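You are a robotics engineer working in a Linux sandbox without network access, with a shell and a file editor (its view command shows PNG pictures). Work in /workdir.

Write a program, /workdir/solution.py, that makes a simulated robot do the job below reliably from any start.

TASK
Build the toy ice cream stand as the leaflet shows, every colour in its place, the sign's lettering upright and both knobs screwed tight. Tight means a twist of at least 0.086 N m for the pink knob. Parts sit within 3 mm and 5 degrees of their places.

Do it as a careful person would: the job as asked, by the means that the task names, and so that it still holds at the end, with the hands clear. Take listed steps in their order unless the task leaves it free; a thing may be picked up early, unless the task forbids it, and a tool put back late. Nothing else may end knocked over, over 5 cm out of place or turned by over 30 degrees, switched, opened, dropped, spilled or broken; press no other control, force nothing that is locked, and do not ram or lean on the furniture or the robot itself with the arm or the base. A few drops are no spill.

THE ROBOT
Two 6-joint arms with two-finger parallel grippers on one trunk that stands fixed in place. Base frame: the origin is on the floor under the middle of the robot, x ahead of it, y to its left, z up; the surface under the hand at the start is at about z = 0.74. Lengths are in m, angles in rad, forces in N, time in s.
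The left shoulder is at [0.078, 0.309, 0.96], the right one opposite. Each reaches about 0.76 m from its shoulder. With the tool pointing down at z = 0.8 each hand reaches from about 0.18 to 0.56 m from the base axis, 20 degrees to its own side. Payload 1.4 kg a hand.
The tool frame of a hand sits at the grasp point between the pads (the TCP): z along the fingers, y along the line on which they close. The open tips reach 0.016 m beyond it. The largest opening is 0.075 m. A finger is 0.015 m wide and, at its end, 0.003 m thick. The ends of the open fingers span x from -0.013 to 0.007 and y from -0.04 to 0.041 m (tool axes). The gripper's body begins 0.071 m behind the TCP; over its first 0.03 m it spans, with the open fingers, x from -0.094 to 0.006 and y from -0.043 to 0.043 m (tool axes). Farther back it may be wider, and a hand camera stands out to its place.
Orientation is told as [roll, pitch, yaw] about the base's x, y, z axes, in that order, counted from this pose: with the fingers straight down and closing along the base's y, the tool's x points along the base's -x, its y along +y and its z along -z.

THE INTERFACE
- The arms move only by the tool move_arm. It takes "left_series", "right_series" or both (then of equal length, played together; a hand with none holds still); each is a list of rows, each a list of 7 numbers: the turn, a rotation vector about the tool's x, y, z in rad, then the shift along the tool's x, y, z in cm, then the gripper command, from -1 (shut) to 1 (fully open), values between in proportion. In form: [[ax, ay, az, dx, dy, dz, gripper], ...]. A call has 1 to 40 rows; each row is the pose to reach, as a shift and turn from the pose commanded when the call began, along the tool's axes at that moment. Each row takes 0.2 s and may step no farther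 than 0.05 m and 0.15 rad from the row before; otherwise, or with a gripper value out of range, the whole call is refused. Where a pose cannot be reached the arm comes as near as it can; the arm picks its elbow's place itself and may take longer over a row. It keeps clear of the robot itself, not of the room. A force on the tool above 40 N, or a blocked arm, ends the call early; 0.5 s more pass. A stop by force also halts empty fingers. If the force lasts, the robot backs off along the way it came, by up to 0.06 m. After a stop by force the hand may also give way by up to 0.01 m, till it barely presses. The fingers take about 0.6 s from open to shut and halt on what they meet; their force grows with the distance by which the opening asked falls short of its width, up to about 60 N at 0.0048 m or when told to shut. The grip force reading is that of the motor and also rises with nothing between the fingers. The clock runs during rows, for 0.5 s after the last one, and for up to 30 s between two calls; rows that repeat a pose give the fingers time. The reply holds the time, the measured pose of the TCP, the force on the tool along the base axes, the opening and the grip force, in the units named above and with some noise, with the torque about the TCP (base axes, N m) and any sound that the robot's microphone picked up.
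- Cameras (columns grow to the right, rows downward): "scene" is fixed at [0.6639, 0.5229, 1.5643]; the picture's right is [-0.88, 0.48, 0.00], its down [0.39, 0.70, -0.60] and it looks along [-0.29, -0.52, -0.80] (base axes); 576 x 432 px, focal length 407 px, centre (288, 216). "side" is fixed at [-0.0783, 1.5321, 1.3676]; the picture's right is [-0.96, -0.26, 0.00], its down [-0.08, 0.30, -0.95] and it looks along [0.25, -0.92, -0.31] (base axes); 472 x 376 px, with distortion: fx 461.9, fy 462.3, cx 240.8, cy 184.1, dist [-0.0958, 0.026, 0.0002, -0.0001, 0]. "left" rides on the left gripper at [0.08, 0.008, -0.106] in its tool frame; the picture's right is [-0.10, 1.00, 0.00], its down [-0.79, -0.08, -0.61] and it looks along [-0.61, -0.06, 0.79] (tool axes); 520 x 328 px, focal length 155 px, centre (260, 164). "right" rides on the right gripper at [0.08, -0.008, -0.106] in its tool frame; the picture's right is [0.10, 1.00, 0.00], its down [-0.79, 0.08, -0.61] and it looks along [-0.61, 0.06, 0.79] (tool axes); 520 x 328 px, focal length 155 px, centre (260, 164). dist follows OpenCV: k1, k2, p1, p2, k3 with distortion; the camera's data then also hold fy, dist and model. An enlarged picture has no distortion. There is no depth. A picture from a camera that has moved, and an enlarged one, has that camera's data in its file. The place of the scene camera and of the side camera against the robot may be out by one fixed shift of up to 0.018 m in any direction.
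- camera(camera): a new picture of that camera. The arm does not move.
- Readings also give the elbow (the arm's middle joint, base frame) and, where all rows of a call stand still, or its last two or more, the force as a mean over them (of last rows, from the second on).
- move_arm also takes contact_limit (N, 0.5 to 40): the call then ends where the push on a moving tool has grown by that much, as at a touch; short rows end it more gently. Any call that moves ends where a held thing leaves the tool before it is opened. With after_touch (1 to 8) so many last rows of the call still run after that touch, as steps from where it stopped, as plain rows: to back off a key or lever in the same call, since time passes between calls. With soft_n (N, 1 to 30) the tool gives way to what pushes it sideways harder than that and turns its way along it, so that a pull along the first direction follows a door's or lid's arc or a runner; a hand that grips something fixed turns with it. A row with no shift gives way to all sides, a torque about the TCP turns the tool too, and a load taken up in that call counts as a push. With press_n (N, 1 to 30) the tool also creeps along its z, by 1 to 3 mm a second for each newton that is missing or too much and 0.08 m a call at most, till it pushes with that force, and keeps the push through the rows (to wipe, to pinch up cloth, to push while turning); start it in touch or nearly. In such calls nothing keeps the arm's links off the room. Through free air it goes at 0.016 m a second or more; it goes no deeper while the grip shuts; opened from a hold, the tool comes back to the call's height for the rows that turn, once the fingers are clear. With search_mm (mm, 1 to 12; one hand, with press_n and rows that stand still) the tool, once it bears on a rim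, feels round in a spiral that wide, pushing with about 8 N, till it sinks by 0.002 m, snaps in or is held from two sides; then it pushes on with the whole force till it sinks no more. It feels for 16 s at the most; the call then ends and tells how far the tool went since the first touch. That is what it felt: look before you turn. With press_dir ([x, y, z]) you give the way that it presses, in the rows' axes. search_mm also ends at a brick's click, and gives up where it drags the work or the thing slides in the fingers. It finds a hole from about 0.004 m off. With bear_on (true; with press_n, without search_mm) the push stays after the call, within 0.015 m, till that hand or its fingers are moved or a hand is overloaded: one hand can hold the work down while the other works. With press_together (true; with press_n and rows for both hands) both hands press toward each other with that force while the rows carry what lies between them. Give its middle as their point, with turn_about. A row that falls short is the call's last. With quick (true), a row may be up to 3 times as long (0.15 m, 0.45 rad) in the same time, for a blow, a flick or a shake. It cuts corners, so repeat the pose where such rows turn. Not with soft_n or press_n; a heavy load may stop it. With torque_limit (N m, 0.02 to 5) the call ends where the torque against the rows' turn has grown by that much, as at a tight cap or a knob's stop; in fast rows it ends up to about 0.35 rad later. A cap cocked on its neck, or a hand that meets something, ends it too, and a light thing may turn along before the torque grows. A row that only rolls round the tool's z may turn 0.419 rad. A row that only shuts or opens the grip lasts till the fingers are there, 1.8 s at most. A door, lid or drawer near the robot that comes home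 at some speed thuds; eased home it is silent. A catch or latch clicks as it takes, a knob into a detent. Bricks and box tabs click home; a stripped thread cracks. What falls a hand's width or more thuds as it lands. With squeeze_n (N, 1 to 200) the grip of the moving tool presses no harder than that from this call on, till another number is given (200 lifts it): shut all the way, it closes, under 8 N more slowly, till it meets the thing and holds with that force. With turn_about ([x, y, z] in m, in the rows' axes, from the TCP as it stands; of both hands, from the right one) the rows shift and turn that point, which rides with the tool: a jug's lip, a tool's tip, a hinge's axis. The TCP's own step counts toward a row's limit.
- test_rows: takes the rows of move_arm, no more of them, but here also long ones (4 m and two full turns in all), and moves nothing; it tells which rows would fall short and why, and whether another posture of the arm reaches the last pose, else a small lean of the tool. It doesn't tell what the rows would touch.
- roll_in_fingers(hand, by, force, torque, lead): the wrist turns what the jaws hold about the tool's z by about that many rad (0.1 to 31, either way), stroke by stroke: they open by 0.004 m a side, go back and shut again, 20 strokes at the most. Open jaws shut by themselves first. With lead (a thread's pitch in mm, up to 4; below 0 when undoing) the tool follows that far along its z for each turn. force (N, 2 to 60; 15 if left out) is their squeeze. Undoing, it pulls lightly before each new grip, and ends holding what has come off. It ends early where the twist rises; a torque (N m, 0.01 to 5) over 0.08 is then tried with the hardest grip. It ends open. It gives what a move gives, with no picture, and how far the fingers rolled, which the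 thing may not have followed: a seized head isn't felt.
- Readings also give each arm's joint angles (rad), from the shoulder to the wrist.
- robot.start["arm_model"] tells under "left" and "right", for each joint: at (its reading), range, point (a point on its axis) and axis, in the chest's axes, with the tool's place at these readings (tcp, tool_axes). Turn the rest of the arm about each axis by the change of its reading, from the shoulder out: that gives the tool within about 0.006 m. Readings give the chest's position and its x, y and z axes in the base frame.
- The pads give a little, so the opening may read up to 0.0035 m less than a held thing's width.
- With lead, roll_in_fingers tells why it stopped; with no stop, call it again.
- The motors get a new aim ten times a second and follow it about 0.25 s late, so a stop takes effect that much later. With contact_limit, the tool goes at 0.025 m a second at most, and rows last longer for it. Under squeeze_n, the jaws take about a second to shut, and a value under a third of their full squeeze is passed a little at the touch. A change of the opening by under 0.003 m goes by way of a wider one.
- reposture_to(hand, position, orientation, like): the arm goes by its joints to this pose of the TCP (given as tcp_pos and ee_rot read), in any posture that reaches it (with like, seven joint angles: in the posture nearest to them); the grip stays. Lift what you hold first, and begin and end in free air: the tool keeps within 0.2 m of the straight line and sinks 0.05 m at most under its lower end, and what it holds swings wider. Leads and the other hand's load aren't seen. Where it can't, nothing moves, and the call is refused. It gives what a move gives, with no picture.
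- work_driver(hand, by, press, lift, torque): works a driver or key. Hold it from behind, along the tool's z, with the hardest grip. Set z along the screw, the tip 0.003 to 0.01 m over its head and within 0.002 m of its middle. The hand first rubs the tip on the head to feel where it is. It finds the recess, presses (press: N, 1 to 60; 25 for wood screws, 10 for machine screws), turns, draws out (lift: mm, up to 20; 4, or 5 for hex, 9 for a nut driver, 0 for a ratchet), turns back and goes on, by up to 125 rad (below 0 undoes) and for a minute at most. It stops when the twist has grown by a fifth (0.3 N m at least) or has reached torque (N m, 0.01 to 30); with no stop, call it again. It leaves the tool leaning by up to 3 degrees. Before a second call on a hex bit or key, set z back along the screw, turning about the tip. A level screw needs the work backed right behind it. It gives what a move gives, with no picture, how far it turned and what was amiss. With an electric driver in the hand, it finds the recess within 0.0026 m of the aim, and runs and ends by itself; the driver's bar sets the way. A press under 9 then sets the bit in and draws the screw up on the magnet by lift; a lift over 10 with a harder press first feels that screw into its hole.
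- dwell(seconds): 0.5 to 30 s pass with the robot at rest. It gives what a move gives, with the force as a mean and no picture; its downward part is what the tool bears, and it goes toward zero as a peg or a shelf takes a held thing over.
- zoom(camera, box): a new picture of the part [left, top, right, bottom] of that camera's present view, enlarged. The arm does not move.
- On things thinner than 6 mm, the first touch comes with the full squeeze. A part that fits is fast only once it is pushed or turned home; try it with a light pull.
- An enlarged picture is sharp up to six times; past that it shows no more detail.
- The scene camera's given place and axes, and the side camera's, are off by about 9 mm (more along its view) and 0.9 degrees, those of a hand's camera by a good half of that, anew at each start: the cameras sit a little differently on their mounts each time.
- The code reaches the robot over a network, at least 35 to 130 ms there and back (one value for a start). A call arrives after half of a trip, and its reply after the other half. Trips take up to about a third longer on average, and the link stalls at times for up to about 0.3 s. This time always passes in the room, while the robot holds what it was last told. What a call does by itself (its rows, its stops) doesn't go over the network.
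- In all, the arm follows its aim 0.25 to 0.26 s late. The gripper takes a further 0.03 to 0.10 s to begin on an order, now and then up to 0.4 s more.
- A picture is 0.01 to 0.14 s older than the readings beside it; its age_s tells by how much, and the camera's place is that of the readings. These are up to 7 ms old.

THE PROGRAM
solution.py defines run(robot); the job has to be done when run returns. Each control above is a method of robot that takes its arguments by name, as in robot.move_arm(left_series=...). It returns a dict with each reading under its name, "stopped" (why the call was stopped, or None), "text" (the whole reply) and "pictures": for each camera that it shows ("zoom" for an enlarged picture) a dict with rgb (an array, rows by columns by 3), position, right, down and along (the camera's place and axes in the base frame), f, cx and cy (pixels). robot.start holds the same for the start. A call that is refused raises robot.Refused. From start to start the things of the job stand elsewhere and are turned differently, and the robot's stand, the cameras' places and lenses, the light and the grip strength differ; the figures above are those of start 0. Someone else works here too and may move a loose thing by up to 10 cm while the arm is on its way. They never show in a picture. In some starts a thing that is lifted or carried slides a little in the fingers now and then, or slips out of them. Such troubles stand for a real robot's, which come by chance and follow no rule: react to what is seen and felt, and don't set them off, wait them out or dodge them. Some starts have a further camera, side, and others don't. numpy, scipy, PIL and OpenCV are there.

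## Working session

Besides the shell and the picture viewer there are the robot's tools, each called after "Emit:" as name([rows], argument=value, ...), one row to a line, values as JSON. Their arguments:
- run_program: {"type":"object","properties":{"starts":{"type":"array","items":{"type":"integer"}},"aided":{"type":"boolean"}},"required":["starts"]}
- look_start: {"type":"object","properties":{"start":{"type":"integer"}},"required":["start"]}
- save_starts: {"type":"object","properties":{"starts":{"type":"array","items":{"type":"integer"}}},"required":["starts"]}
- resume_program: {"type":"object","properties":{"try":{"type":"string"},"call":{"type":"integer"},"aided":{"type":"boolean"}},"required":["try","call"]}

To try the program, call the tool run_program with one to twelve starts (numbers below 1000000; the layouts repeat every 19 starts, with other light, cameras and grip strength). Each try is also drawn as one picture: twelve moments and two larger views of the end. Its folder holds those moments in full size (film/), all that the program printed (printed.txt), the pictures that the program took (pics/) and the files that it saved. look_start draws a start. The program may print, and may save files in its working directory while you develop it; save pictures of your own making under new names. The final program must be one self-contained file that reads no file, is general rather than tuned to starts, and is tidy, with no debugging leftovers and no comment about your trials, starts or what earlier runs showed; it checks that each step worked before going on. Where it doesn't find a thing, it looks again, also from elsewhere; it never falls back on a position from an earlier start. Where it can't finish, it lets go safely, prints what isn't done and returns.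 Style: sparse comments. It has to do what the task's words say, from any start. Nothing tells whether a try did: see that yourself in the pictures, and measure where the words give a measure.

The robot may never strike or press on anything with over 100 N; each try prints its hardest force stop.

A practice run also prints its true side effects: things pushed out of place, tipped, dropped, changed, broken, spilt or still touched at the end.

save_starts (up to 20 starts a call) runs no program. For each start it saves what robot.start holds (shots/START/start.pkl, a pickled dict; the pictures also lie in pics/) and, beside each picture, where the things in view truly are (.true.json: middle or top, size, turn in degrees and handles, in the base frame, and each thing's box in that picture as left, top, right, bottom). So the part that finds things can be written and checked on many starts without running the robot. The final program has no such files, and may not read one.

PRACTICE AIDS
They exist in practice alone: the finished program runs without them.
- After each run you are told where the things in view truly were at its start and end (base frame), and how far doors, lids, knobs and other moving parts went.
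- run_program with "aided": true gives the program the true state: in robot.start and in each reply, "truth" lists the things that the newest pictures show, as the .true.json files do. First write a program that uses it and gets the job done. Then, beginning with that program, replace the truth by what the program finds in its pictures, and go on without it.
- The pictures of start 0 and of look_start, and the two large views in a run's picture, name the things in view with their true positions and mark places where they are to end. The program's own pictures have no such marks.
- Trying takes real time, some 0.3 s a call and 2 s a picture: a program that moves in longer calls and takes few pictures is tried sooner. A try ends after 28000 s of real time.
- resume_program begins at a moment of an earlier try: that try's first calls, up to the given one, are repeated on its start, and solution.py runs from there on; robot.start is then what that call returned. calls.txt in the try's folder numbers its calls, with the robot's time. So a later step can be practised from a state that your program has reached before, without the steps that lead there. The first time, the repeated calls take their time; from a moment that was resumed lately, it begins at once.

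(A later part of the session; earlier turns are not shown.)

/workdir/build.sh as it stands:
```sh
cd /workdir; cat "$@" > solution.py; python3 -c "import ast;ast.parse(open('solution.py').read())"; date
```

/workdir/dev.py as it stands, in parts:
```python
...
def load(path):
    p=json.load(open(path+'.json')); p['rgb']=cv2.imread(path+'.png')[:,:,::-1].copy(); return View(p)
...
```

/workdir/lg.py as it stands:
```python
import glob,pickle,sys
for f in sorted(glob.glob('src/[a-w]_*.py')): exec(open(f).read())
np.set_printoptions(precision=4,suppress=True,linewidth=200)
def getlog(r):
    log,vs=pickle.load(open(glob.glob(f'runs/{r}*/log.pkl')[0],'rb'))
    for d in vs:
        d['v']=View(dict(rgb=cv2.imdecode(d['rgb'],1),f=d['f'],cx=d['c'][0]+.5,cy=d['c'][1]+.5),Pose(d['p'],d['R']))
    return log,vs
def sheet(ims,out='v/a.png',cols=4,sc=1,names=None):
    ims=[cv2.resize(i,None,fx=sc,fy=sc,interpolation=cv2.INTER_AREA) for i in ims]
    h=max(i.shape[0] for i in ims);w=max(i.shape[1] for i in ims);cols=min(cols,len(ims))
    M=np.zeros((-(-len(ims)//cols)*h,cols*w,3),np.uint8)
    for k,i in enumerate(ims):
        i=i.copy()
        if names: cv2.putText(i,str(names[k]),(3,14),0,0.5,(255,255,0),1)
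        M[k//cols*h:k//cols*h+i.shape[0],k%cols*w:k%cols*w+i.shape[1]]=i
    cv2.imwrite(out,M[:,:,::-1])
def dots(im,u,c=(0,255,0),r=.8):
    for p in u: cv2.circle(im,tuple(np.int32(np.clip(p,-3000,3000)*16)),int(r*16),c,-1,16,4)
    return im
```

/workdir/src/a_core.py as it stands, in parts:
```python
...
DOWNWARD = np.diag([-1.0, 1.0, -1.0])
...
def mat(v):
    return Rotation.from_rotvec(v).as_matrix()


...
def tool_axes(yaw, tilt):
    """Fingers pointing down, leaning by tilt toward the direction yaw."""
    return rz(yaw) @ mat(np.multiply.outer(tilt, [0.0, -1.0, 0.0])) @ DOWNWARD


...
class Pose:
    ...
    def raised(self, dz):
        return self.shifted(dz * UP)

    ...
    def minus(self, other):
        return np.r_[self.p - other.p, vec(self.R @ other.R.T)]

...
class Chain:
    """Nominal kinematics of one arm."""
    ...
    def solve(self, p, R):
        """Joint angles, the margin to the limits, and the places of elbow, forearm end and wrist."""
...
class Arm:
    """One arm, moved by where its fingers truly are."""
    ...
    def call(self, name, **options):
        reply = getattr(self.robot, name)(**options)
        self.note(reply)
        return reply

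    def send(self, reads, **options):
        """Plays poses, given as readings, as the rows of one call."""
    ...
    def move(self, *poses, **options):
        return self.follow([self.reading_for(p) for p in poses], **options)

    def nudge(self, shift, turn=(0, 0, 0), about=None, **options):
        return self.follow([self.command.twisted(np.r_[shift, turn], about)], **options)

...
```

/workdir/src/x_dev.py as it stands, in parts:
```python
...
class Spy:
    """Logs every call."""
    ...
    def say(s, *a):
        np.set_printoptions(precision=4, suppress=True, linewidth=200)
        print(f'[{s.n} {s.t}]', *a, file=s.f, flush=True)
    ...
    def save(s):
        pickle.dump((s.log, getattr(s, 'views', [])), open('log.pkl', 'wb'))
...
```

View /workdir/v/a.png

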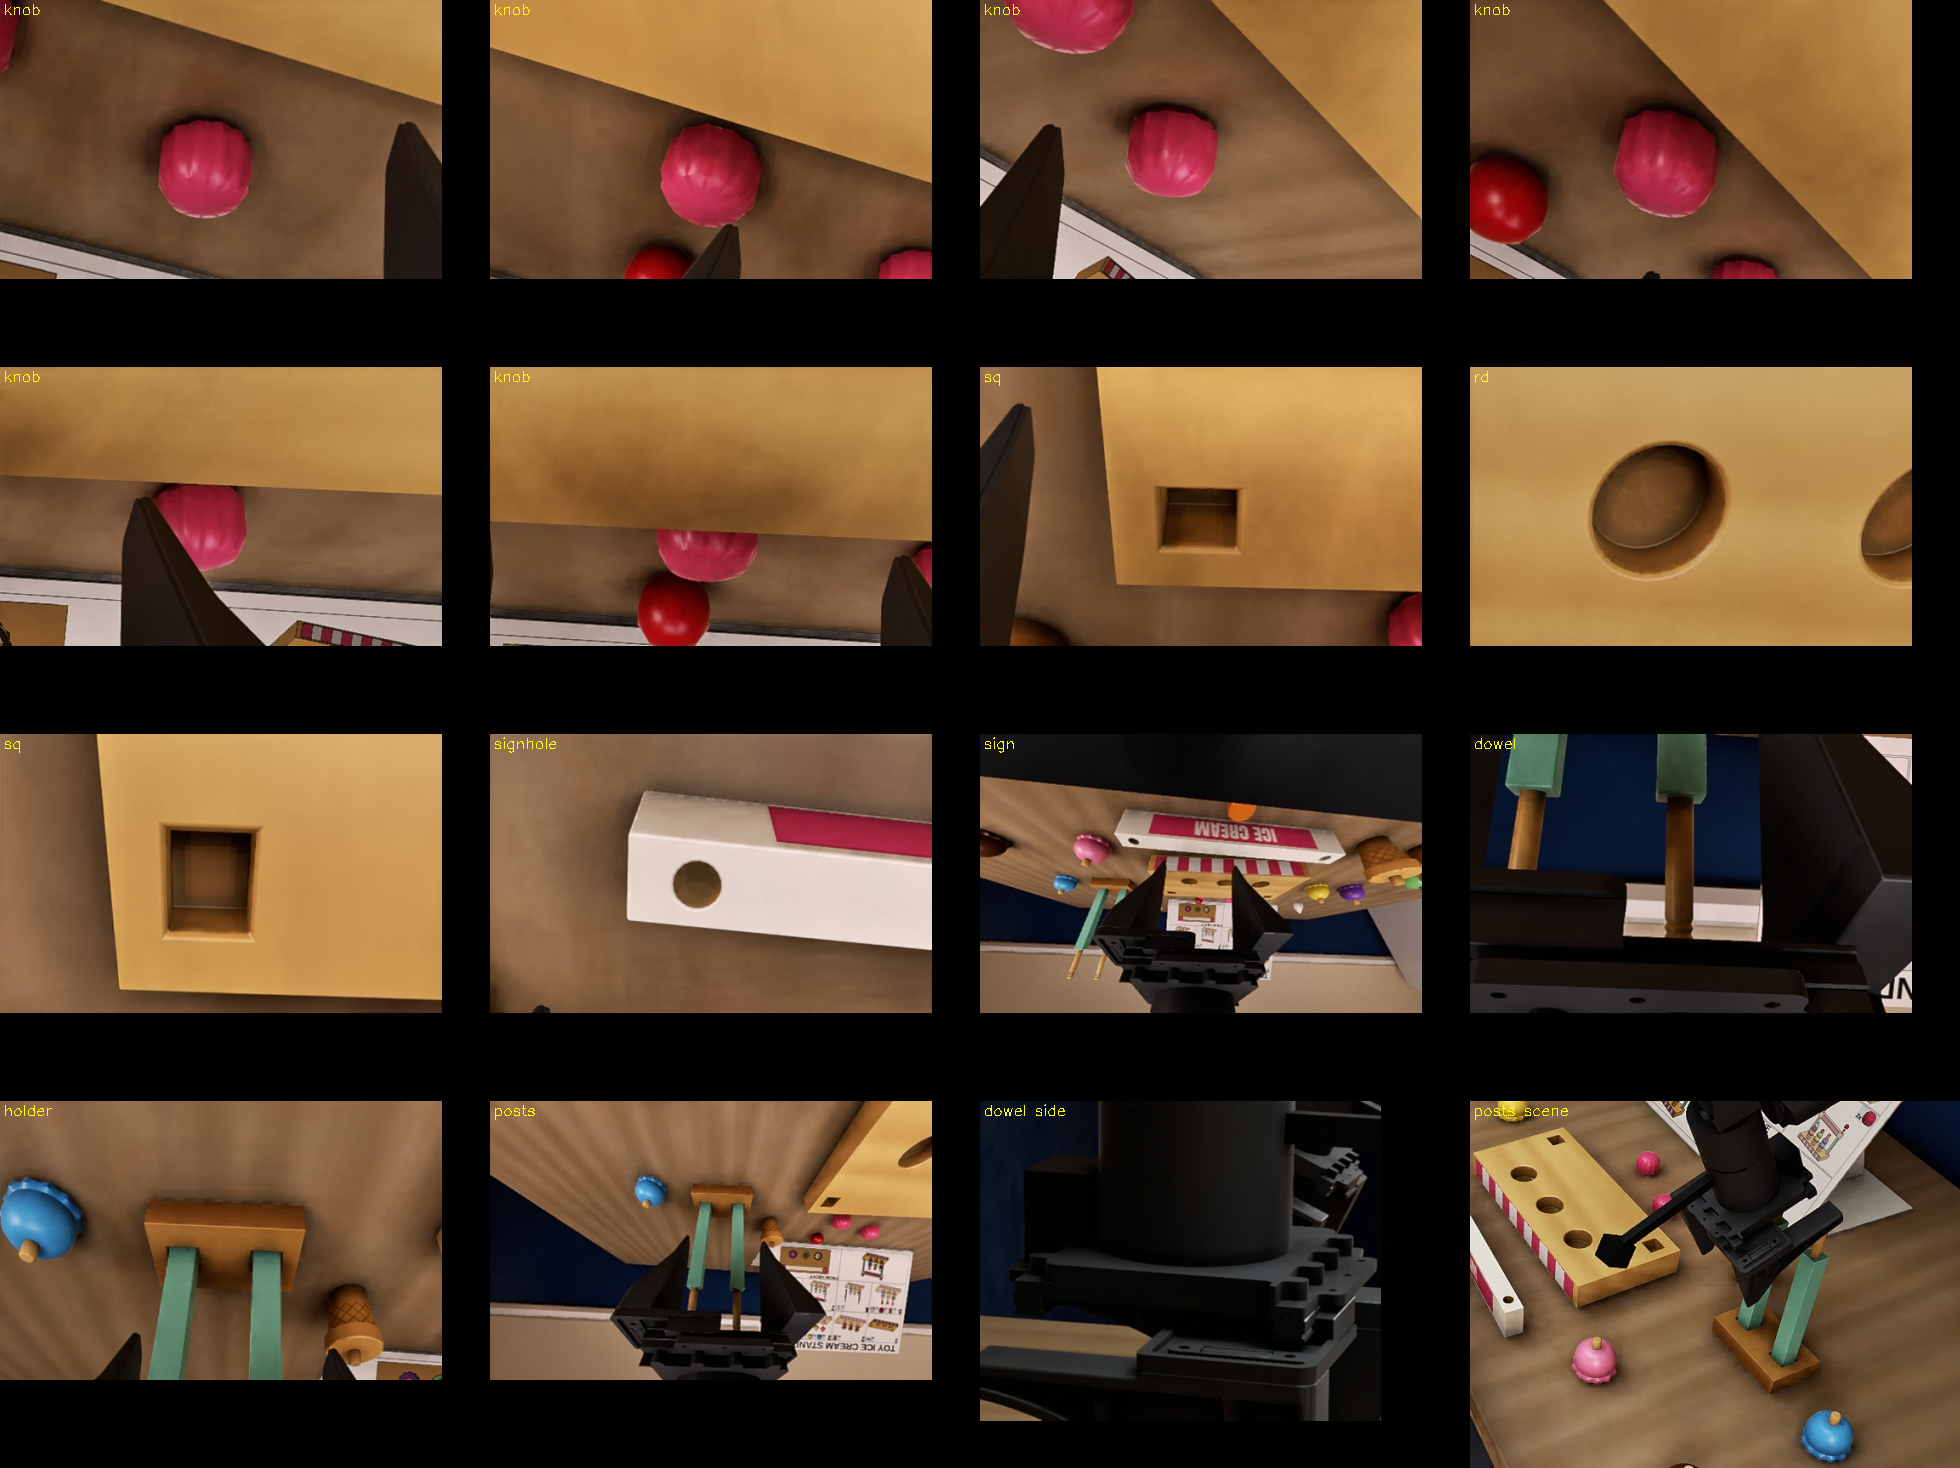

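View /workdir/v/b.png

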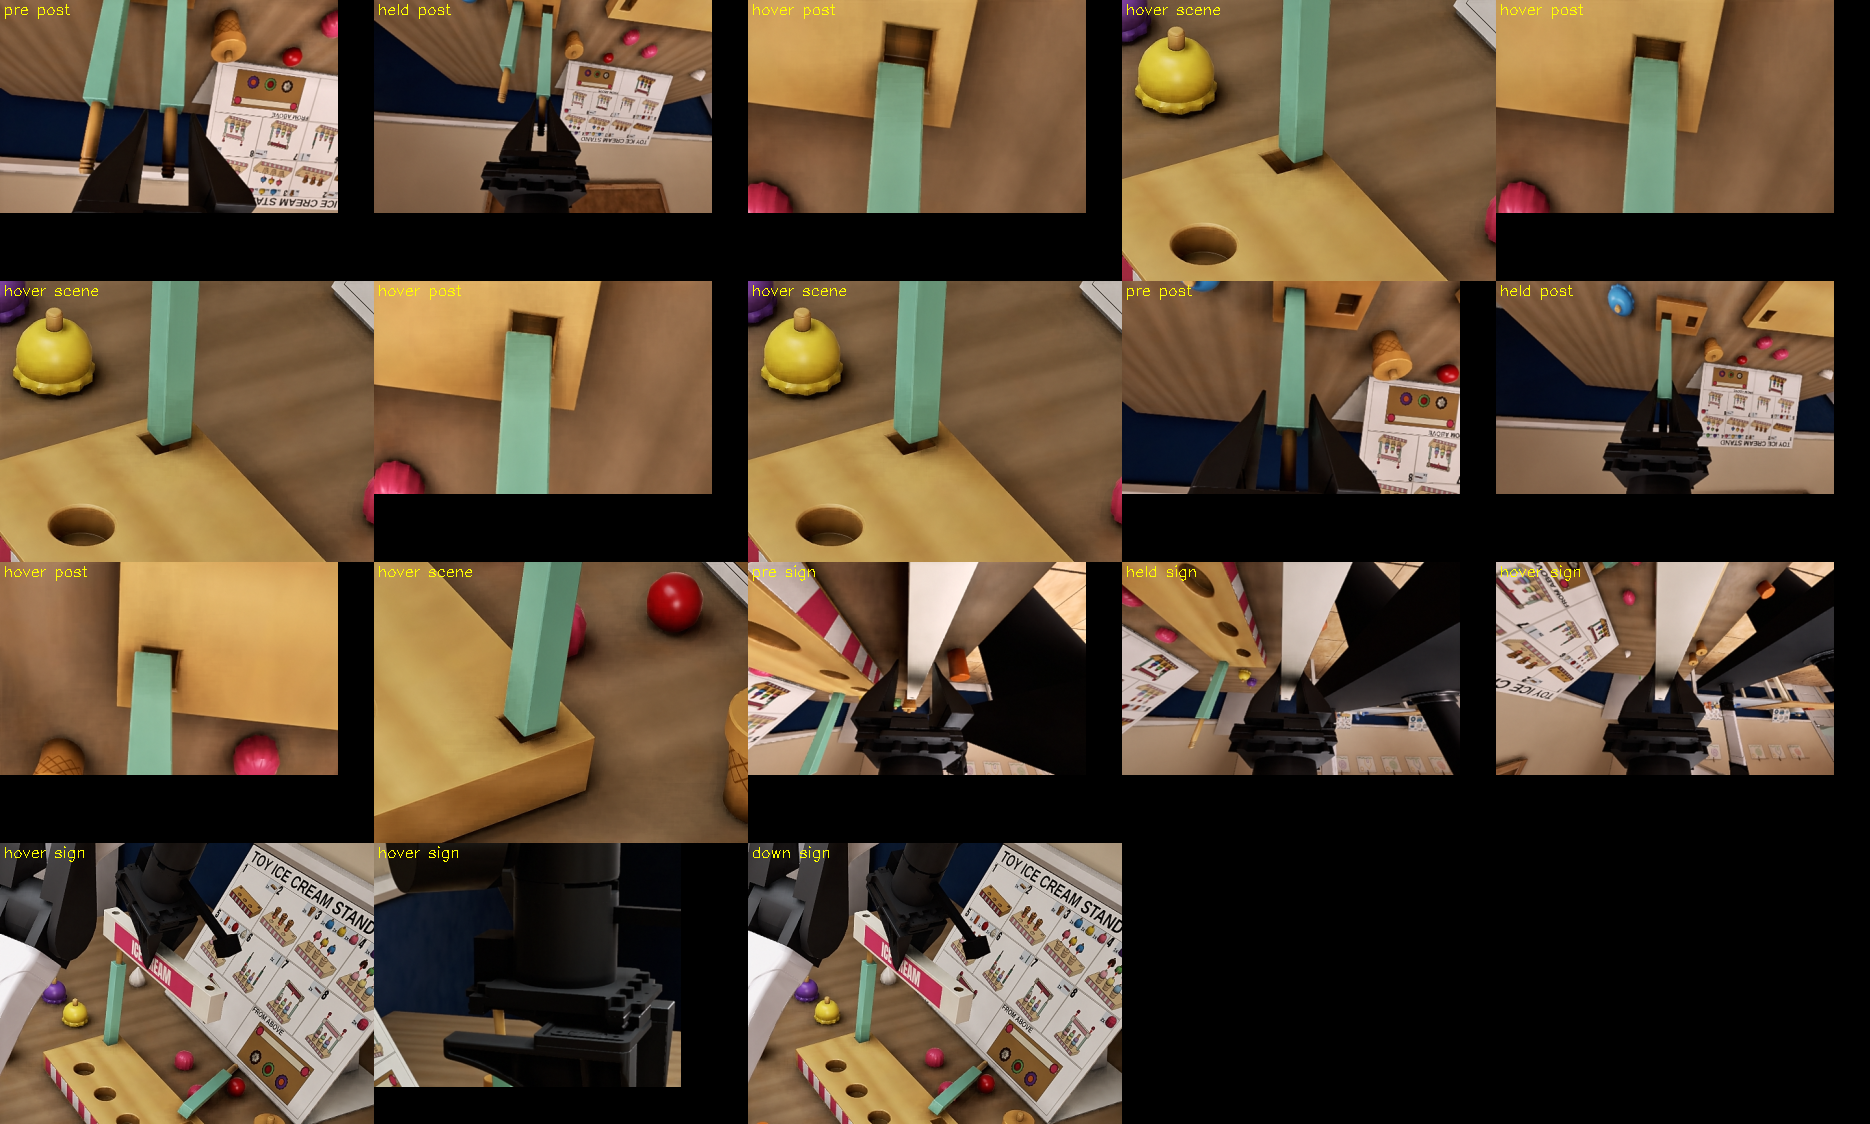

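```bash
cd /workdir; cat > e8.py <<'E'
exec(open('lg.py').read())
import matplotlib
E
python3 -c "import matplotlib" ; cat > e8.py <<'E'
exec(open('lg.py').read())
st=pickle.load(open('shots/3/start.pkl','rb'))
def rd(r,s): return Pose(r[s+'_tcp_pos'],Rotation.from_euler('xyz',r[s+'_ee_rot']).as_matrix()@DOWNWARD)
for run in sys.argv[1:]:
  log,vs=getlog(run)
  for s in ['right']:
    ch=Chain(st['arm_model'][s],np.array(st['chest position'])); cmd=rd(st,s); q0=ch.solve(cmd.p,cmd.R)[0]; qr0=q0
    for i,(n,k,r,p) in enumerate(log):
        if n!='move_arm' or s+'_series' not in k: continue
        if r['stopped']: break
        rows=[cmd*Pose(np.array(x[3:6])/100,mat(x[:3])) for x in k[s+'_series']]
        qs=[q0]+[ch.solve(x.p,x.R)[0] for x in rows]; cmd=rows[-1]
        R=rd(r,s); qr=ch.solve(R.p,R.R)[0]
        f=lambda v:' '.join('%6.1f'%x for x in v*1000)
        print('%3d n%2d dcmd'%(i,len(rows)),f(np.clip(qs[-1]-q0,-.999,.999)),'| dread',f(np.clip(qr-qr0,-.999,.999)),'| err',f(qr-qs[-1]),'|',f(R.p-cmd.p))
        q0=qs[-1]; qr0=qr
E
python3 e8.py 009 | cut -c1-190
```

```text
  1 n 8 dcmd -927.5  -80.5  249.7 -168.8    5.4 -927.5 | dread -926.9  -82.6  252.8 -170.3   13.0 -924.9 | err    0.5   -2.1    3.2   -1.5    7.6    2.5 |   -0.9   -0.7   -0.1
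 13 n10 dcmd  996.6   78.1   22.1 -182.3   29.8  820.8 | dread  995.2   79.5   16.5 -177.1   16.5  816.0 | err   -0.9   -0.8   -2.4    3.6   -5.7   -2.3 |   -0.5    0.4    0.9
 15 n 6 dcmd  209.0  141.4  130.4 -553.5    6.3 -295.4 | dread  210.1  141.3  122.2 -544.1   16.3 -288.6 | err    0.2   -0.8  -10.7   13.0    4.3    4.5 |    0.7    0.0    2.7
 17 n 5 dcmd -165.8  -43.1   -2.3 -121.8   90.9  159.9 | dread -163.1  -37.4    7.3 -137.1   85.8  152.1 | err    2.9    4.9   -1.1   -2.4   -0.9   -3.3 |   -0.1    1.3   -1.3
 19 n 5 dcmd  203.3  434.5 -562.2  497.3   -7.1  402.2 | dread  199.9  422.9 -558.2  502.2   -4.2  405.2 | err   -0.4   -6.7    2.9    2.5    2.1   -0.3 |   -0.3   -1.0    2.0
 21 n 9 dcmd -307.0 -799.4  922.0 -350.2 -333.0 -999.0 | dread -305.2 -782.1  911.8 -354.5 -332.4 -999.0 | err    1.4   10.6   -7.3   -1.8    2.7    3.0 |    1.8    1.0   -0.5
 23 n10 dcmd -926.4  190.0 -500.1  685.5  240.5   78.3 | dread -927.9  180.7 -493.5  685.7  234.4   72.4 | err   -0.0    1.2   -0.6   -1.7   -3.5   -2.9 |    0.8    0.1   -0.3
 28 n12 dcmd  999.0  705.5 -627.6  -82.0   -5.2  999.0 | dread  999.0  698.7 -619.2  -85.5   -8.0  999.0 | err   -4.0   -5.5    7.8   -5.1   -6.3   -7.5 |    0.0   -1.0    0.5
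 29 n 4 dcmd   23.2   -6.7  319.5 -459.5   95.9   13.3 | dread   24.4   -0.5  306.1 -452.2   97.8   17.8 | err   -2.8    0.7   -5.7    2.1   -4.4   -3.0 |    1.4    0.2    1.0
 31 n15 dcmd -999.0 -711.2  318.9  543.1  -90.8 -999.0 | dread -999.0 -721.2  332.3  537.8  -87.1 -999.0 | err   -3.2   -9.2    7.7   -3.2   -0.7   -1.7 |   -1.5   -0.0    0.3
 32 n17 dcmd  999.0  764.3 -512.0 -512.6   50.3  682.5 | dread  999.0  773.3 -527.7 -505.5   49.2  680.6 | err   -0.3   -0.1   -8.0    3.9   -1.9   -3.7 |    1.3    0.8    2.1
 36 n11 dcmd -159.5 -205.4  446.1 -416.5 -359.4 -785.8 | dread -157.6 -204.0  445.2 -412.6 -353.3 -779.9 | err    1.6    1.3   -8.9    7.8    4.2    2.2 |    1.0    0.6    1.4
 40 n13 dcmd  136.3  -74.7  174.0 -125.6  566.1  999.0 | dread  134.3  -81.6  181.7 -132.4  560.4  999.0 | err   -0.4   -5.6   -1.2    1.0   -1.5   -2.7 |    0.8    0.5    2.5
 44 n 6 dcmd -225.2  185.5 -388.4  663.0 -261.7 -168.9 | dread -221.7  190.8 -389.1  664.0 -256.9 -163.3 | err    3.1   -0.3   -1.9    2.0    3.3    2.8 |   -0.0    0.8    0.5
 48 n 5 dcmd  -53.1  262.4 -536.5  106.4   43.9  -54.9 | dread  -54.7  254.1 -525.6   98.0   34.7  -55.2 | err    1.5   -8.7    9.0   -6.5   -5.9    2.5 |   -0.3    1.8    1.8
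 51 n 8 dcmd  115.3 -657.1  999.0 -341.8  -44.2  120.0 | dread  113.9 -635.5  999.0 -325.1  -32.5  112.5 | err    0.1   12.9  -14.2   10.2    5.8   -5.0 |    1.5   -0.6   -0.6
 54 n 5 dcmd  426.2 -236.3  294.0 -370.7  313.4  376.8 | dread  422.4 -245.5  307.0 -383.9  300.1  379.8 | err   -3.7    3.7   -1.2   -2.9   -7.5   -1.9 |    0.3    0.5   -0.7
 57 n12 dcmd -888.9  177.4 -476.2  181.1 -345.2 -834.0 | dread -878.9  171.0 -483.3  189.7 -326.5 -823.0 | err    6.3   -2.7   -8.3    5.7   11.2    9.0 |    1.7    0.8    3.1
 64 n 3 dcmd   47.5 -147.2  -59.1   32.8  -22.7   -8.4 | dread   42.9 -139.5  -48.7   25.0  -26.8  -12.7 | err    1.7    5.0    2.1   -2.1    7.1    4.7 |   -0.2   -0.3   -2.4
 65 n 4 dcmd    6.5  211.4 -136.8  -75.0    1.0    3.4 | dread    5.2  204.4 -139.3  -67.0   -0.0    0.2 | err    0.4   -1.9   -0.4    5.8    6.1    1.5 |   -1.1   -0.7    0.4
 66 n 1 dcmd    0.7    3.1   -1.9   -3.0   -2.5    0.0 | dread   -0.1    3.0    1.6   -6.2   -9.3   -1.7 | err   -0.4   -2.0    3.1    2.6   -0.8   -0.2 |   -1.4   -0.0   -0.5
 67 n 1 dcmd   -1.1   -0.3   -2.5    1.9    1.1   -0.6 | dread    0.4    0.4   -5.4    2.0   -0.1   -1.2 | err    1.0   -1.4    0.2    2.7   -2.0   -0.7 |   -0.6    0.8    0.2
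 68 n 1 dcmd   -1.3   -1.8    4.8   -2.5    1.1   -0.1 | dread   -3.8    0.7   -1.8    1.2   -1.9    0.2 | err   -1.5    1.1   -6.4    6.4   -5.0   -0.4 |    0.4    0.1    1.1
 70 n 3 dcmd    0.0    0.0    0.0    0.0    0.0    0.0 | dread    1.8    0.1    0.7   -0.9    1.9   -0.1 | err    0.4    1.2   -5.7    5.5   -3.1   -0.6 |    0.4    0.6    0.9
 71 n 2 dcmd    0.0  -34.3 -156.6  190.9    0.0    0.0 | dread    1.6  -25.2 -144.5  184.7    1.7    0.7 | err    1.9   10.3    6.4   -0.8   -1.4    0.1 |   -1.3    1.1   -6.6
 73 n14 dcmd  860.3  497.6 -781.8  418.3  460.8  746.4 | dread  860.9  484.2 -779.1  420.7  461.2  742.4 | err    2.6   -3.1    9.1    1.7   -1.0   -3.8 |   -2.4   -0.5   -1.6
 74 n 1 dcmd    0.5  -10.1   54.0  -43.9    0.1    0.2 | dread    0.0   -0.8   47.7  -43.7   -1.3   -0.2 | err    2.1    6.1    2.9    1.8   -2.4   -4.3 |   -1.7    0.2   -4.3
 76 n 1 dcmd  -10.1   23.7  -56.2   23.4   -3.1   -6.7 | dread   -7.0   14.4  -50.5   17.0    1.0   -1.8 | err    5.2   -3.2    8.5   -4.6    1.7    0.6 |   -2.1    1.5   -0.7
 77 n 1 dcmd   -5.3   -5.2   22.3  -15.5   -2.4   -3.3 | dread   -5.0    5.4   10.2   -6.7   -1.3   -2.6 | err    5.4    7.4   -3.6    4.2    2.8    1.3 |   -1.9    1.7   -2.9
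 78 n 1 dcmd   -0.1   -2.0   -4.4    4.7   -0.5    0.6 | dread   -3.4   -2.6    2.6   -0.2   -3.5   -1.2 | err    2.1    6.8    3.3   -0.6   -0.2   -0.5 |   -1.1    0.5   -4.6Traceback (most recent call last):
  File "<string>", line 1, in <module>
    import matplotlib
ModuleNotFoundError: No module named 'matplotlib'
```

```bash
cd /workdir; cat > exp.py <<'E'
def run(robot):
    robot=Spy(robot)
    try: go(robot)
    finally: robot.save()
def go(robot):
    a=Arm(robot,'right')
    def q(P): return a.chain.solve(P.p,P.R)[0]
    def show(tag):
        f=lambda v:' '.join('%5.1f'%x for x in v*1000)
        robot.say('%-8s'%tag,f(a.read.minus(a.command)),'|',f(q(a.read)-q(a.command)),'|',a.force)
    for P in (Pose([.38,-.08,.88],tool_axes(.5,.2)),Pose([.47,.03,.93],tool_axes(.6,.55))):
        a.move(P.raised(.05),P); show('arrive')
        for k in range(6): a.call('dwell',seconds=.5); show('dwell')
        a.call('dwell',seconds=3); show('dwell3')
        for k in range(3): a.send([a.command]); show('still')
        for mode in ('one','limit','slow','slower'):
            for k in range(2):
                a.move(P.raised(.015),rest=3); show('up')
                if mode=='one': a.move(P)
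                if mode=='limit': a.move(P,contact_limit=10)
                if mode=='slow': a.move(P,step=.002)
                if mode=='slower': a.move(P,step=.001,rest=4)
                show(mode)
                a.call('dwell',seconds=1); show(' dwell')
        for d in ([1,0,0],[1,0,0],[-1,0,0],[-1,0,0],[0,1,0],[0,1,0],[0,-1,0],[0,-1,0],[0,0,-1],[0,0,-1],[0,0,-1],[0,0,1]):
            r=a.read; a.nudge(np.array(d)/1000,rest=1); show('n'); robot.say('      ',d,a.read.minus(r)[:3]*1000)
E
bash build.sh src/a_core.py src/b_view.py src/c_fit.py src/x_dev.py src/x1.py exp.py
```

```text
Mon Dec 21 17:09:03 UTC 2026
```

Emit:
run_program(starts=[3])

```text
start 3: the program ran to its end; ended at 133 s after 94 calls; force stops 0; side effects: none; picture: runs/010_start3/film.png
truly, at the start (base frame, m): toy ice cream counter middle [0.412, -0.059, 0.758], turned -86.0 degrees; toy cone middle [0.278, 0.219, 0.773], turned -162.0 degrees; pink toy scoop middle [0.334, -0.287, 0.762], turned -108.0 degrees; brown toy scoop middle [0.34, -0.456, 0.762], turned 70.0 degrees; toy cream swirl middle [0.604, 0.268, 0.757], turned 2.0 degrees; toy cone middle [0.56, -0.23, 0.773], turned 120.0 degrees; yellow toy scoop middle [0.44, 0.191, 0.762], turned 15.0 degrees; green toy scoop middle [0.34, 0.3, 0.762], turned 9.0 degrees; toy cherry middle [0.596, -0.099, 0.754], turned -16.0 degrees; toy cone middle [0.279, 0.132, 0.773], turned -43.0 degrees; blue toy scoop middle [0.499, -0.457, 0.762], turned -24.0 degrees; purple toy scoop middle [0.433, 0.276, 0.762], turned 40.0 degrees; toy toffee stick middle [0.222, -0.087, 0.759], turned 156.0 degrees; green post middle [0.508, -0.308, 0.851], turned -86.0 degrees; green post middle [0.512, -0.364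, 0.851], turned -86.0 degrees; ice cream sign middle [0.274, -0.077, 0.76], turned -90.0 degrees
truly, at the end (base frame, m): toy ice cream counter middle [0.412, -0.059, 0.758], turned -86.0 degrees; toy cone middle [0.278, 0.219, 0.773], turned -162.0 degrees; pink toy scoop middle [0.334, -0.287, 0.762], turned -108.0 degrees; brown toy scoop middle [0.34, -0.456, 0.762], turned 70.0 degrees; toy cream swirl middle [0.604, 0.268, 0.757], turned 2.0 degrees; toy cone middle [0.56, -0.23, 0.773], turned 120.0 degrees; yellow toy scoop middle [0.44, 0.191, 0.762], turned 15.0 degrees; green toy scoop middle [0.34, 0.3, 0.762], turned 9.0 degrees; toy cherry middle [0.596, -0.099, 0.754], turned -16.0 degrees; toy cone middle [0.279, 0.132, 0.773], turned -43.0 degrees; blue toy scoop middle [0.499, -0.457, 0.762], turned -24.0 degrees; purple toy scoop middle [0.433, 0.276, 0.762], turned 40.0 degrees; toy toffee stick middle [0.222, -0.087, 0.759], turned 156.0 degrees; green post middle [0.508, -0.308, 0.851], turned -86.0 degrees; green post middle [0.512, -0.364, 0.851], turned -86.0 degrees; ice cream sign middle [0.274, -0.077, 0.76], turned -90.0 degrees
```

```bash
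cd /workdir; cat runs/010*/dbg.txt | cut -c1-130
```

```text
[1 2.0] arrive     1.1   0.2   2.5   2.9  -5.3  -3.0 |  -1.0  -4.2  -3.8   2.1   1.0   1.9 | [3.3 1.9 1.1]
[2 3.0] dwell      0.7   0.4   2.1   1.9  -3.5  -3.0 |  -0.1  -2.8  -4.3   3.2   1.0   2.8 | [-0.6 -0.1  1. ]
[3 4.1] dwell      0.7   0.4   2.0   1.9  -3.5  -3.0 |  -0.1  -2.7  -4.1   2.9   1.0   2.8 | [1.5 0.7 0.6]
[4 5.1] dwell      0.7   0.3   2.0   1.9  -3.5  -3.0 |  -0.3  -2.9  -3.8   2.8   0.9   2.6 | [-0.1 -0.4  1.1]
[5 6.2] dwell      0.6   0.3   2.0   1.9  -3.5  -1.0 |  -0.1  -3.2  -3.3   2.6   0.6   0.8 | [ 0.1  0.3 -0.5]
[6 7.2] dwell      0.6   0.3   2.0   1.9  -3.5  -1.0 |  -0.1  -3.2  -3.3   2.6   0.6   0.8 | [-0.2 -0.1  1. ]
[7 8.3] dwell      0.5   0.4   1.9   1.9  -3.5  -1.0 |   0.3  -3.2  -2.9   2.2   0.6   1.2 | [ 0.8 -0.2  0.3]
[8 11.8] dwell3     0.4   0.4   1.9   1.9  -3.5  -1.0 |   0.4  -3.5  -2.4   2.0   0.7   1.3 | [ 0.   0.1 -0.6]
[9 12.6] still      0.4   0.4   1.8   1.9  -3.5  -1.0 |   0.4  -3.4  -2.2   1.7   0.7   1.3 | [ 0.6 -0.8  0.5]
[10 13.3] still      0.4   0.4   1.8   1.9  -3.5  -1.0 |   0.4  -3.4  -2.2   1.7   0.7   1.3 | [ 0.1 -0.3  1. ]
[11 14.1] still      0.4   0.3   1.8   1.9  -3.5  -1.0 |   0.2  -3.6  -1.9   1.6   0.6   1.1 | [-0.2  0.6  0.7]
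[12 15.5] up        -1.1  -0.9  -4.0  -6.5   7.8  -1.4 |   0.1   7.6   4.9  -2.3   1.2   1.2 | [ 0.6  0.  -1.5]
[13 16.2] one        0.3   0.7   2.5   3.7  -4.8   1.2 |   0.9  -5.7  -1.6   1.2  -0.4  -0.2 | [0.7 0.  1.3]
[14 17.8]  dwell     0.7   0.5   2.3   3.7  -4.8  -0.8 |  -0.1  -4.7  -2.3   0.9  -0.2   0.7 | [0.1 0.9 0.8]
[15 19.1] up        -0.9  -0.5  -3.3  -5.6   6.1   0.6 |   0.8   6.6   3.5  -2.0   1.2  -0.1 | [ 0.  -0.5 -1. ]
[16 19.9] one        0.5   0.9   2.6   3.8  -7.0   1.0 |   1.5  -6.5  -0.8  -0.6   0.9   0.4 | [0.4 0.1 0.6]
[17 21.4]  dwell     0.5   0.7   2.3   2.9  -5.3   1.0 |   1.0  -4.8  -2.1   1.0   0.6  -0.1 | [0.2 0.3 1.7]
[18 22.8] up        -1.3  -0.9  -3.5  -6.5   7.8   0.6 |   0.4   6.5   4.5  -0.8   0.9  -0.4 | [ 0.2 -0.1 -0.2]
[19 24.0] limit      0.2   0.2   2.8   2.9  -5.3   1.0 |   0.4  -7.3  -0.5   1.8   0.5  -0.7 | [0.  0.9 1. ]
[20 25.5]  dwell     0.2   0.2   2.8   2.9  -5.3   1.0 |   0.4  -7.3  -0.5   1.8   0.5  -0.7 | [-0.6  0.   0.2]
[21 26.9] up        -0.9  -0.4  -3.7  -5.6   6.1   0.6 |   1.0   7.2   4.3  -3.3   1.2   0.1 | [-0.3 -0.2  0.3]
[22 28.1] limit      1.3   0.9   2.7   2.9  -5.3   1.0 |   0.3  -2.4  -7.5   3.8   0.4  -0.8 | [-0.1  0.1  0.9]
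[23 29.6]  dwell     1.2   0.9   2.7   2.9  -5.3   1.0 |   0.4  -2.7  -7.0   3.7   0.5  -0.7 | [-0.5  0.2  0.1]
[24 31.0] up        -1.4  -0.9  -4.0  -7.5   9.6   0.6 |   0.5   8.5   3.5   0.1   0.7  -0.3 | [ 0.2  0.1 -0.8]
[25 33.1] slow       0.8   0.6   3.4   2.9  -5.3   1.0 |   0.4  -5.3  -6.0   5.3   0.5  -0.7 | [0.1 0.3 0. ]
[26 34.7]  dwell     0.8   0.5   3.4   2.9  -5.3   1.0 |   0.2  -5.5  -5.7   5.2   0.4  -0.9 | [-0.4  0.1 -0.3]
[27 36.0] up        -1.1  -0.4  -3.7  -6.5   7.8   2.6 |   1.2   8.4   2.5  -0.8   0.7  -1.6 | [0.3 0.5 0. ]
[28 38.2] slow       0.5   0.6   2.4   1.9  -3.5   1.0 |   0.7  -3.3  -4.8   4.2   0.3  -0.3 | [ 0.5  1.  -0.1]
[29 39.8]  dwell     0.4   0.6   2.3   1.9  -3.5   1.0 |   0.9  -3.5  -4.1   3.7   0.4  -0.2 | [ 0.1 -0.4  0.4]
[30 41.1] up        -0.7  -0.6  -3.2  -5.6   6.1   0.6 |   0.3   6.9   2.6  -1.4   1.1  -0.6 | [ 0.1 -0.5 -0.6]
[31 45.7] slower     0.3   0.6   1.2   1.4  -2.6   3.0 |   1.0  -1.8  -2.2   1.0  -0.1  -2.0 | [-0.2  0.1 -0.4]
[32 47.3]  dwell     0.3   0.5   1.2   1.4  -2.6   3.0 |   0.8  -2.0  -1.9   0.9  -0.1  -2.2 | [0.2 0.3 0.3]
[33 48.6] up        -0.3  -0.1  -3.7  -6.5   7.8   2.6 |   0.7  11.5  -2.2   0.8   0.6  -2.1 | [ 0.8  0.4 -1. ]
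[34 53.2] slower     0.2   0.5   2.5   1.9  -3.5   2.0 |   1.0  -4.6  -3.4   3.9   0.2  -1.1 | [-0.1 -0.8  0.4]
[35 54.8]  dwell     0.2   0.5   2.5   1.9  -3.5   2.0 |   1.0  -4.6  -3.4   3.9   0.2  -1.1 | [-0.6  0.4  1.6]
[36 55.7] n         -0.9   0.3   0.9  -1.2  -1.8   2.6 |   2.8  -3.8   2.0   1.0   2.1  -0.2 | [-1.6 -0.6 -0.7]
[36 55.7]        [1, 0, 0] [-0.1 -0.2 -1.6]
[37 56.7] n         -0.6   0.3   0.8  -0.3  -3.6   2.6 |   2.5  -4.6   3.7  -1.9   2.2  -0.6 | [-0.5 -0.7 -0.5]
[37 56.7]        [1, 0, 0] [ 1.3  0.  -0.1]
[38 57.6] n          0.0   0.6   0.8  -1.2  -1.8   2.6 |   2.2  -0.3  -2.8   2.3   1.9  -0.8 | [ 0.5 -0.4  0.7]
[38 57.6]        [-1, 0, 0] [-0.4  0.3  0. ]
[39 58.6] n         -0.2   0.4  -0.4  -2.2  -0.1   4.6 |   2.0   1.7  -1.0   0.4   1.3  -2.9 | [1.  0.8 0.1]
[39 58.6]        [-1, 0, 0] [-1.2 -0.2 -1.2]
[40 59.6] n         -0.3  -0.3  -0.5  -2.2  -0.1   4.6 |   0.7   0.1   2.0  -0.9   1.0  -4.2 | [-0.6 -0.9 -0.4]
[40 59.6]        [0, 1, 0] [-0.1  0.3 -0.1]
[41 60.5] n         -0.3  -0.9  -0.4  -2.2  -0.1   4.6 |  -0.5  -1.3   3.6  -1.2   0.8  -5.4 | [-0.2 -0.5 -0.3]
[41 60.5]        [0, 1, 0] [0.  0.4 0.1]
[42 61.5] n         -0.3   0.1  -0.4  -2.2  -0.1   4.6 |   1.5   0.8   0.4  -0.1   1.2  -3.4 | [ 0.  -0.6  0.9]
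[42 61.5]        [0, -1, 0] [0. 0. 0.]
[43 62.5] n         -0.3   0.4  -0.5  -2.2  -0.1   2.6 |   2.1   1.5  -0.3  -0.1   1.7  -0.8 | [-0.2  0.3  0.4]
[43 62.5]        [0, -1, 0] [ 0.  -0.7 -0.1]
[44 63.4] n         -0.4   0.4   0.5  -2.2  -0.1   2.6 |   2.3   0.1  -2.3   3.3   1.7  -0.7 | [ 0.9  0.1 -0.3]
[44 63.4]        [0, 0, -1] [-0.1  0.   0. ]
[45 64.4] n         -0.4   0.8   1.1  -1.2  -1.8   4.6 |   3.2  -1.5  -2.3   3.0   1.7  -1.8 | [2.3 2.9 0.8]
[45 64.4]        [0, 0, -1] [ 0.   0.4 -0.4]
[46 65.3] n          0.6   0.7   1.6  -0.3  -3.6   2.6 |   1.6  -1.0  -5.1   3.3   2.0  -1.4 | [0.2 0.6 0.3]
[46 65.3]        [0, 0, -1] [ 1.  -0.1 -0.5]
[47 66.3] n          0.7   0.4   0.7  -0.3  -3.6   2.6 |   0.9  -0.3  -2.4  -0.1   1.9  -2.1 | [ 0.2 -0.2  0.2]
[47 66.3]        [0, 0, 1] [ 0.1 -0.3  0.1]
[48 68.3] arrive     0.3   1.0   0.4   2.0   0.1  -2.0 |   0.9   2.9  -6.1   2.2   0.1   3.3 | [5.7 4.  2.7]
[49 69.3] dwell      0.4   0.7  -0.1   1.4   1.0  -2.0 |   0.2   3.5  -5.4   1.9  -0.3   2.7 | [0.9 0.4 0.8]
[50 70.4] dwell      0.4   0.6  -0.1   1.4   1.0  -2.0 |   0.1   3.2  -4.9   1.7  -0.4   2.6 | [1.4 1.2 1.7]
[51 71.4] dwell      0.7   0.6  -0.4   1.4   1.0  -2.0 |  -0.3   4.4  -5.7   1.2  -0.6   2.3 | [1.8 1.8 0.2]
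[52 72.5] dwell      0.7   0.6  -0.4   1.4   1.0  -2.0 |  -0.3   4.4  -5.7   1.2  -0.6   2.3 | [1.1 2.2 0.5]
[53 73.5] dwell      0.6   0.6  -0.4   1.4   1.0  -2.0 |  -0.2   4.0  -5.0   1.0  -0.5   2.4 | [1.2 1.5 1.3]
[54 74.6] dwell      0.6   0.6  -0.4   1.4   1.0  -2.0 |  -0.2   4.0  -5.0   1.0  -0.5   2.4 | [1.8 0.9 0.2]
[55 78.1] dwell3     0.5   0.6  -0.5   1.4   1.0  -2.0 |  -0.1   3.6  -4.1   0.4  -0.5   2.5 | [1.4 0.6 0.6]
[56 78.9] still      0.5   0.6  -0.5   1.4   1.0  -2.0 |  -0.1   3.6  -4.1   0.4  -0.5   2.5 | [0.8 1.8 0.2]
[57 79.7] still      0.5   0.5  -0.5   1.4   1.0  -2.0 |  -0.2   3.3  -3.5   0.2  -0.6   2.4 | [0.8 0.8 0.6]
[58 80.4] still      0.5   0.5  -0.6   1.4   1.0  -2.0 |  -0.2   3.3  -3.2  -0.2  -0.6   2.4 | [1.7 1.1 0.1]
[59 81.8] up        -0.2   0.0  -2.6  -2.3   3.3  -3.0 |   0.5   3.6   3.0  -2.4   1.5   3.1 | [-0.7 -0.8  0.2]
[60 82.5] one        0.1   0.7   0.3   1.4   1.0  -2.0 |   0.6   2.4  -5.1   2.7  -0.1   3.1 | [-0.5  0.5  0.3]
[61 84.1]  dwell    -0.1   0.8   0.5   1.4   1.0  -2.0 |   1.0   1.9  -5.2   3.2   0.1   3.4 | [-0.4  0.1 -0.2]
[62 85.5] up         0.2   0.6  -0.8   0.0  -0.0  -1.0 |   0.8   2.6  -1.2  -1.4   0.9   1.5 | [-0.9 -0.6 -1.1]
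[63 86.2] one       -0.2   0.1   0.0  -1.1   1.7  -1.0 |   0.5   1.7  -3.6   3.9   0.6   1.3 | [2.  2.1 0.4]
[64 87.8]  dwell    -0.2   0.0  -0.9  -2.3   3.3  -3.0 |   0.5   3.8  -4.1   4.5   1.5   3.1 | [ 0.8  0.1 -0.2]
[65 89.1] up         0.2  -0.4  -2.8  -2.3   3.3  -3.0 |  -0.7   3.8   3.4  -3.1   0.9   2.1 | [-0.7  0.  -1. ]
[66 90.3] limit     -0.2   0.5  -0.2  -2.3   3.3   0.0 |   1.0   5.1  -9.1   8.0   0.2   1.0 | [-2.  -1.6 -0.1]
[67 91.8]  dwell     0.3  -0.4   0.0  -1.1   1.7  -1.0 |  -1.0   2.1  -4.1   4.1  -0.1   0.1 | [1.  0.5 0.2]
[68 93.2] up         0.1  -0.4  -1.7  -1.1   1.7  -1.0 |  -0.7   1.2   4.1  -3.2  -0.0   0.3 | [-0.1  1.3 -0.8]
[69 94.4] limit     -0.2   0.0  -0.8  -2.3   3.3  -1.0 |   0.2   3.7  -4.4   4.7   0.4   1.2 | [0.9 1.8 0.7]
[70 95.9]  dwell    -0.2   0.0  -0.7  -2.3   3.3  -1.0 |   0.2   3.7  -4.7   5.1   0.4   1.2 | [ 0.6  0.1 -0.9]
[71 97.3] up         0.0  -0.1  -1.8  -2.3   3.3  -1.0 |  -0.2   4.1  -1.0   1.0   0.1   0.9 | [-1.5  0.5 -1. ]
[72 99.5] slow       0.8  -0.5   0.5  -1.1   1.7  -3.0 |  -1.6   3.6  -8.7   7.1   0.6   1.3 | [3.5 3.1 1.6]
[73 101.0]  dwell     0.4   0.0   0.3  -1.1   1.7  -1.0 |  -0.5   3.6  -7.9   6.3   0.1   0.5 | [0.9 1.1 1. ]
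[74 102.4] up         0.2  -0.1  -2.2  -1.1   1.7  -1.0 |  -0.4   2.5   3.9  -4.4   0.2   0.6 | [-0.3 -0.1  0.5]
[75 104.6] slow       0.1   0.0  -0.6  -2.3   3.3  -1.0 |  -0.1   4.8  -6.9   6.2   0.1   0.9 | [0.4 1.3 0.9]
[76 106.1]  dwell     0.1   0.0  -0.5  -2.3   3.3  -1.0 |  -0.1   4.8  -7.3   6.6   0.1   0.9 | [0.7 0.5 0.8]
[77 107.5] up         0.2  -0.1  -2.1  -1.1   1.7  -1.0 |  -0.4   2.5   3.5  -4.0   0.2   0.6 | [-0.5  0.1 -0.3]
[78 112.1] slower    -0.1   0.5   0.3  -1.1   1.7  -0.0 |   0.9   3.3  -7.3   6.1   0.3   0.8 | [ 0.6  0.8 -0.1]
[79 113.6]  dwell    -0.1   0.5   0.3  -1.1   1.7  -0.0 |   0.9   3.3  -7.3   6.1   0.3   0.8 | [0.5 0.7 0. ]
[80 115.0] up        -0.3   0.1  -2.4  -2.3   3.3  -1.0 |   0.5   3.5   2.4  -1.8   0.5   1.5 | [-1.  -0.5 -0.4]
[81 119.5] slower     0.3   0.3   1.2   0.0  -0.0  -1.0 |   0.2   1.9  -7.9   6.1   0.6   1.0 | [ 1.1 -0.4  0.9]
[82 121.1]  dwell     0.2   0.3   1.1   0.0  -0.0  -1.0 |   0.3   1.5  -6.9   5.4   0.7   1.1 | [0.4 0.3 1.4]
[83 122.0] n         -0.3  -0.2   1.1   0.0  -0.0  -1.0 |   0.2  -1.8  -1.4   3.2   0.6   1.0 | [-0.5  0.1 -0.2]
[83 122.0]        [1, 0, 0] [ 0.5 -0.5  0. ]
[84 123.0] n         -0.5   0.0   1.1   1.1  -1.7  -1.0 |   0.8  -4.1   3.2  -1.0   1.1   1.5 | [-0.6 -1.6 -0.8]
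[84 123.0]        [1, 0, 0] [0.8 0.2 0. ]
[85 124.0] n          0.4   0.1   1.2   1.1  -1.7  -1.0 |  -0.2  -0.5  -3.3   1.8   0.6   0.6 | [-0.9 -0.8  0.9]
[85 124.0]        [-1, 0, 0] [-0.1  0.1  0.1]
[86 124.9] n          0.3   0.0  -0.5  -1.1   1.7  -0.0 |  -0.5   3.3  -4.2   2.9  -0.4  -0.3 | [1.2 0.5 0.7]
[86 124.9]        [-1, 0, 0] [-1.1 -0.1 -1.7]
[87 125.9] n         -0.3  -0.5  -0.3  -2.5   0.7   1.0 |   0.0  -0.3   1.0   1.4   0.8  -1.6 | [-0.9  0.7  0.1]
[87 125.9]        [0, 1, 0] [-0.6  0.5  0.2]
[88 126.9] n          0.2  -1.0   0.3  -0.0   0.0   2.0 |  -2.1  -2.4   2.9  -0.6  -2.1  -3.5 | [-1.4 -1.7 -0.7]
[88 126.9]        [0, 1, 0] [0.5 0.5 0.6]
[89 127.8] n          0.6  -0.2   0.2   0.6  -0.8  -0.0 |  -1.1   0.5  -1.3  -0.3  -0.5  -1.0 | [-0.4  0.4  0.7]
[89 127.8]        [0, -1, 0] [ 0.4 -0.2 -0.1]
[90 128.8] n          0.9   0.4  -0.1  -0.6   0.8   1.0 |  -0.7   5.6  -9.2   4.6  -0.9  -1.4 | [ 1.8  0.5 -0.1]
[90 128.8]        [0, -1, 0] [ 0.3 -0.4 -0.3]
[91 129.7] n          0.5   0.3  -0.6  -1.1   1.7   1.0 |  -0.3   4.9  -6.5   3.5  -0.8  -1.1 | [0.8 1.3 0.7]
[91 129.7]        [0, 0, -1] [-0.4 -0.1 -1.5]
[92 130.7] n          0.3  -0.1  -0.7  -1.1   1.7   1.0 |  -0.7   3.0  -2.9   1.8  -1.0  -1.4 | [0.6 0.9 0.6]
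[92 130.7]        [0, 0, -1] [-0.2 -0.4 -1.1]
[93 131.7] n          0.0  -0.3  -1.4  -3.7   2.3  -0.0 |  -0.0   3.7  -2.1   2.4   1.2  -0.7 | [ 0.5 -0.1  0.3]
[93 131.7]        [0, 0, -1] [-0.3 -0.2 -1.7]
[94 132.6] n          0.0  -0.2  -1.5  -3.7   2.3  -0.0 |   0.1   4.1  -2.2   2.2   1.3  -0.5 | [-0.5 -0.3  0.5]
[94 132.6]        [0, 0, 1] [0.  0.1 0.9]
```

```bash
cd /workdir; mkdir -p old; cp -r src old/src1; python3 - <<'E'
exec(open('lg.py').read())
log,vs=getlog('009')
def up(d,k=2): return cv2.resize(d['v'].rgb,None,fx=k,fy=k,interpolation=cv2.INTER_CUBIC)
ims=[up(vs[16],1.6),up(vs[17],1.6),up(vs[20],1.6),up(vs[28],1.6)]
sheet(ims,'v/a.png',2,1)
E
```

```text
(no output)
```

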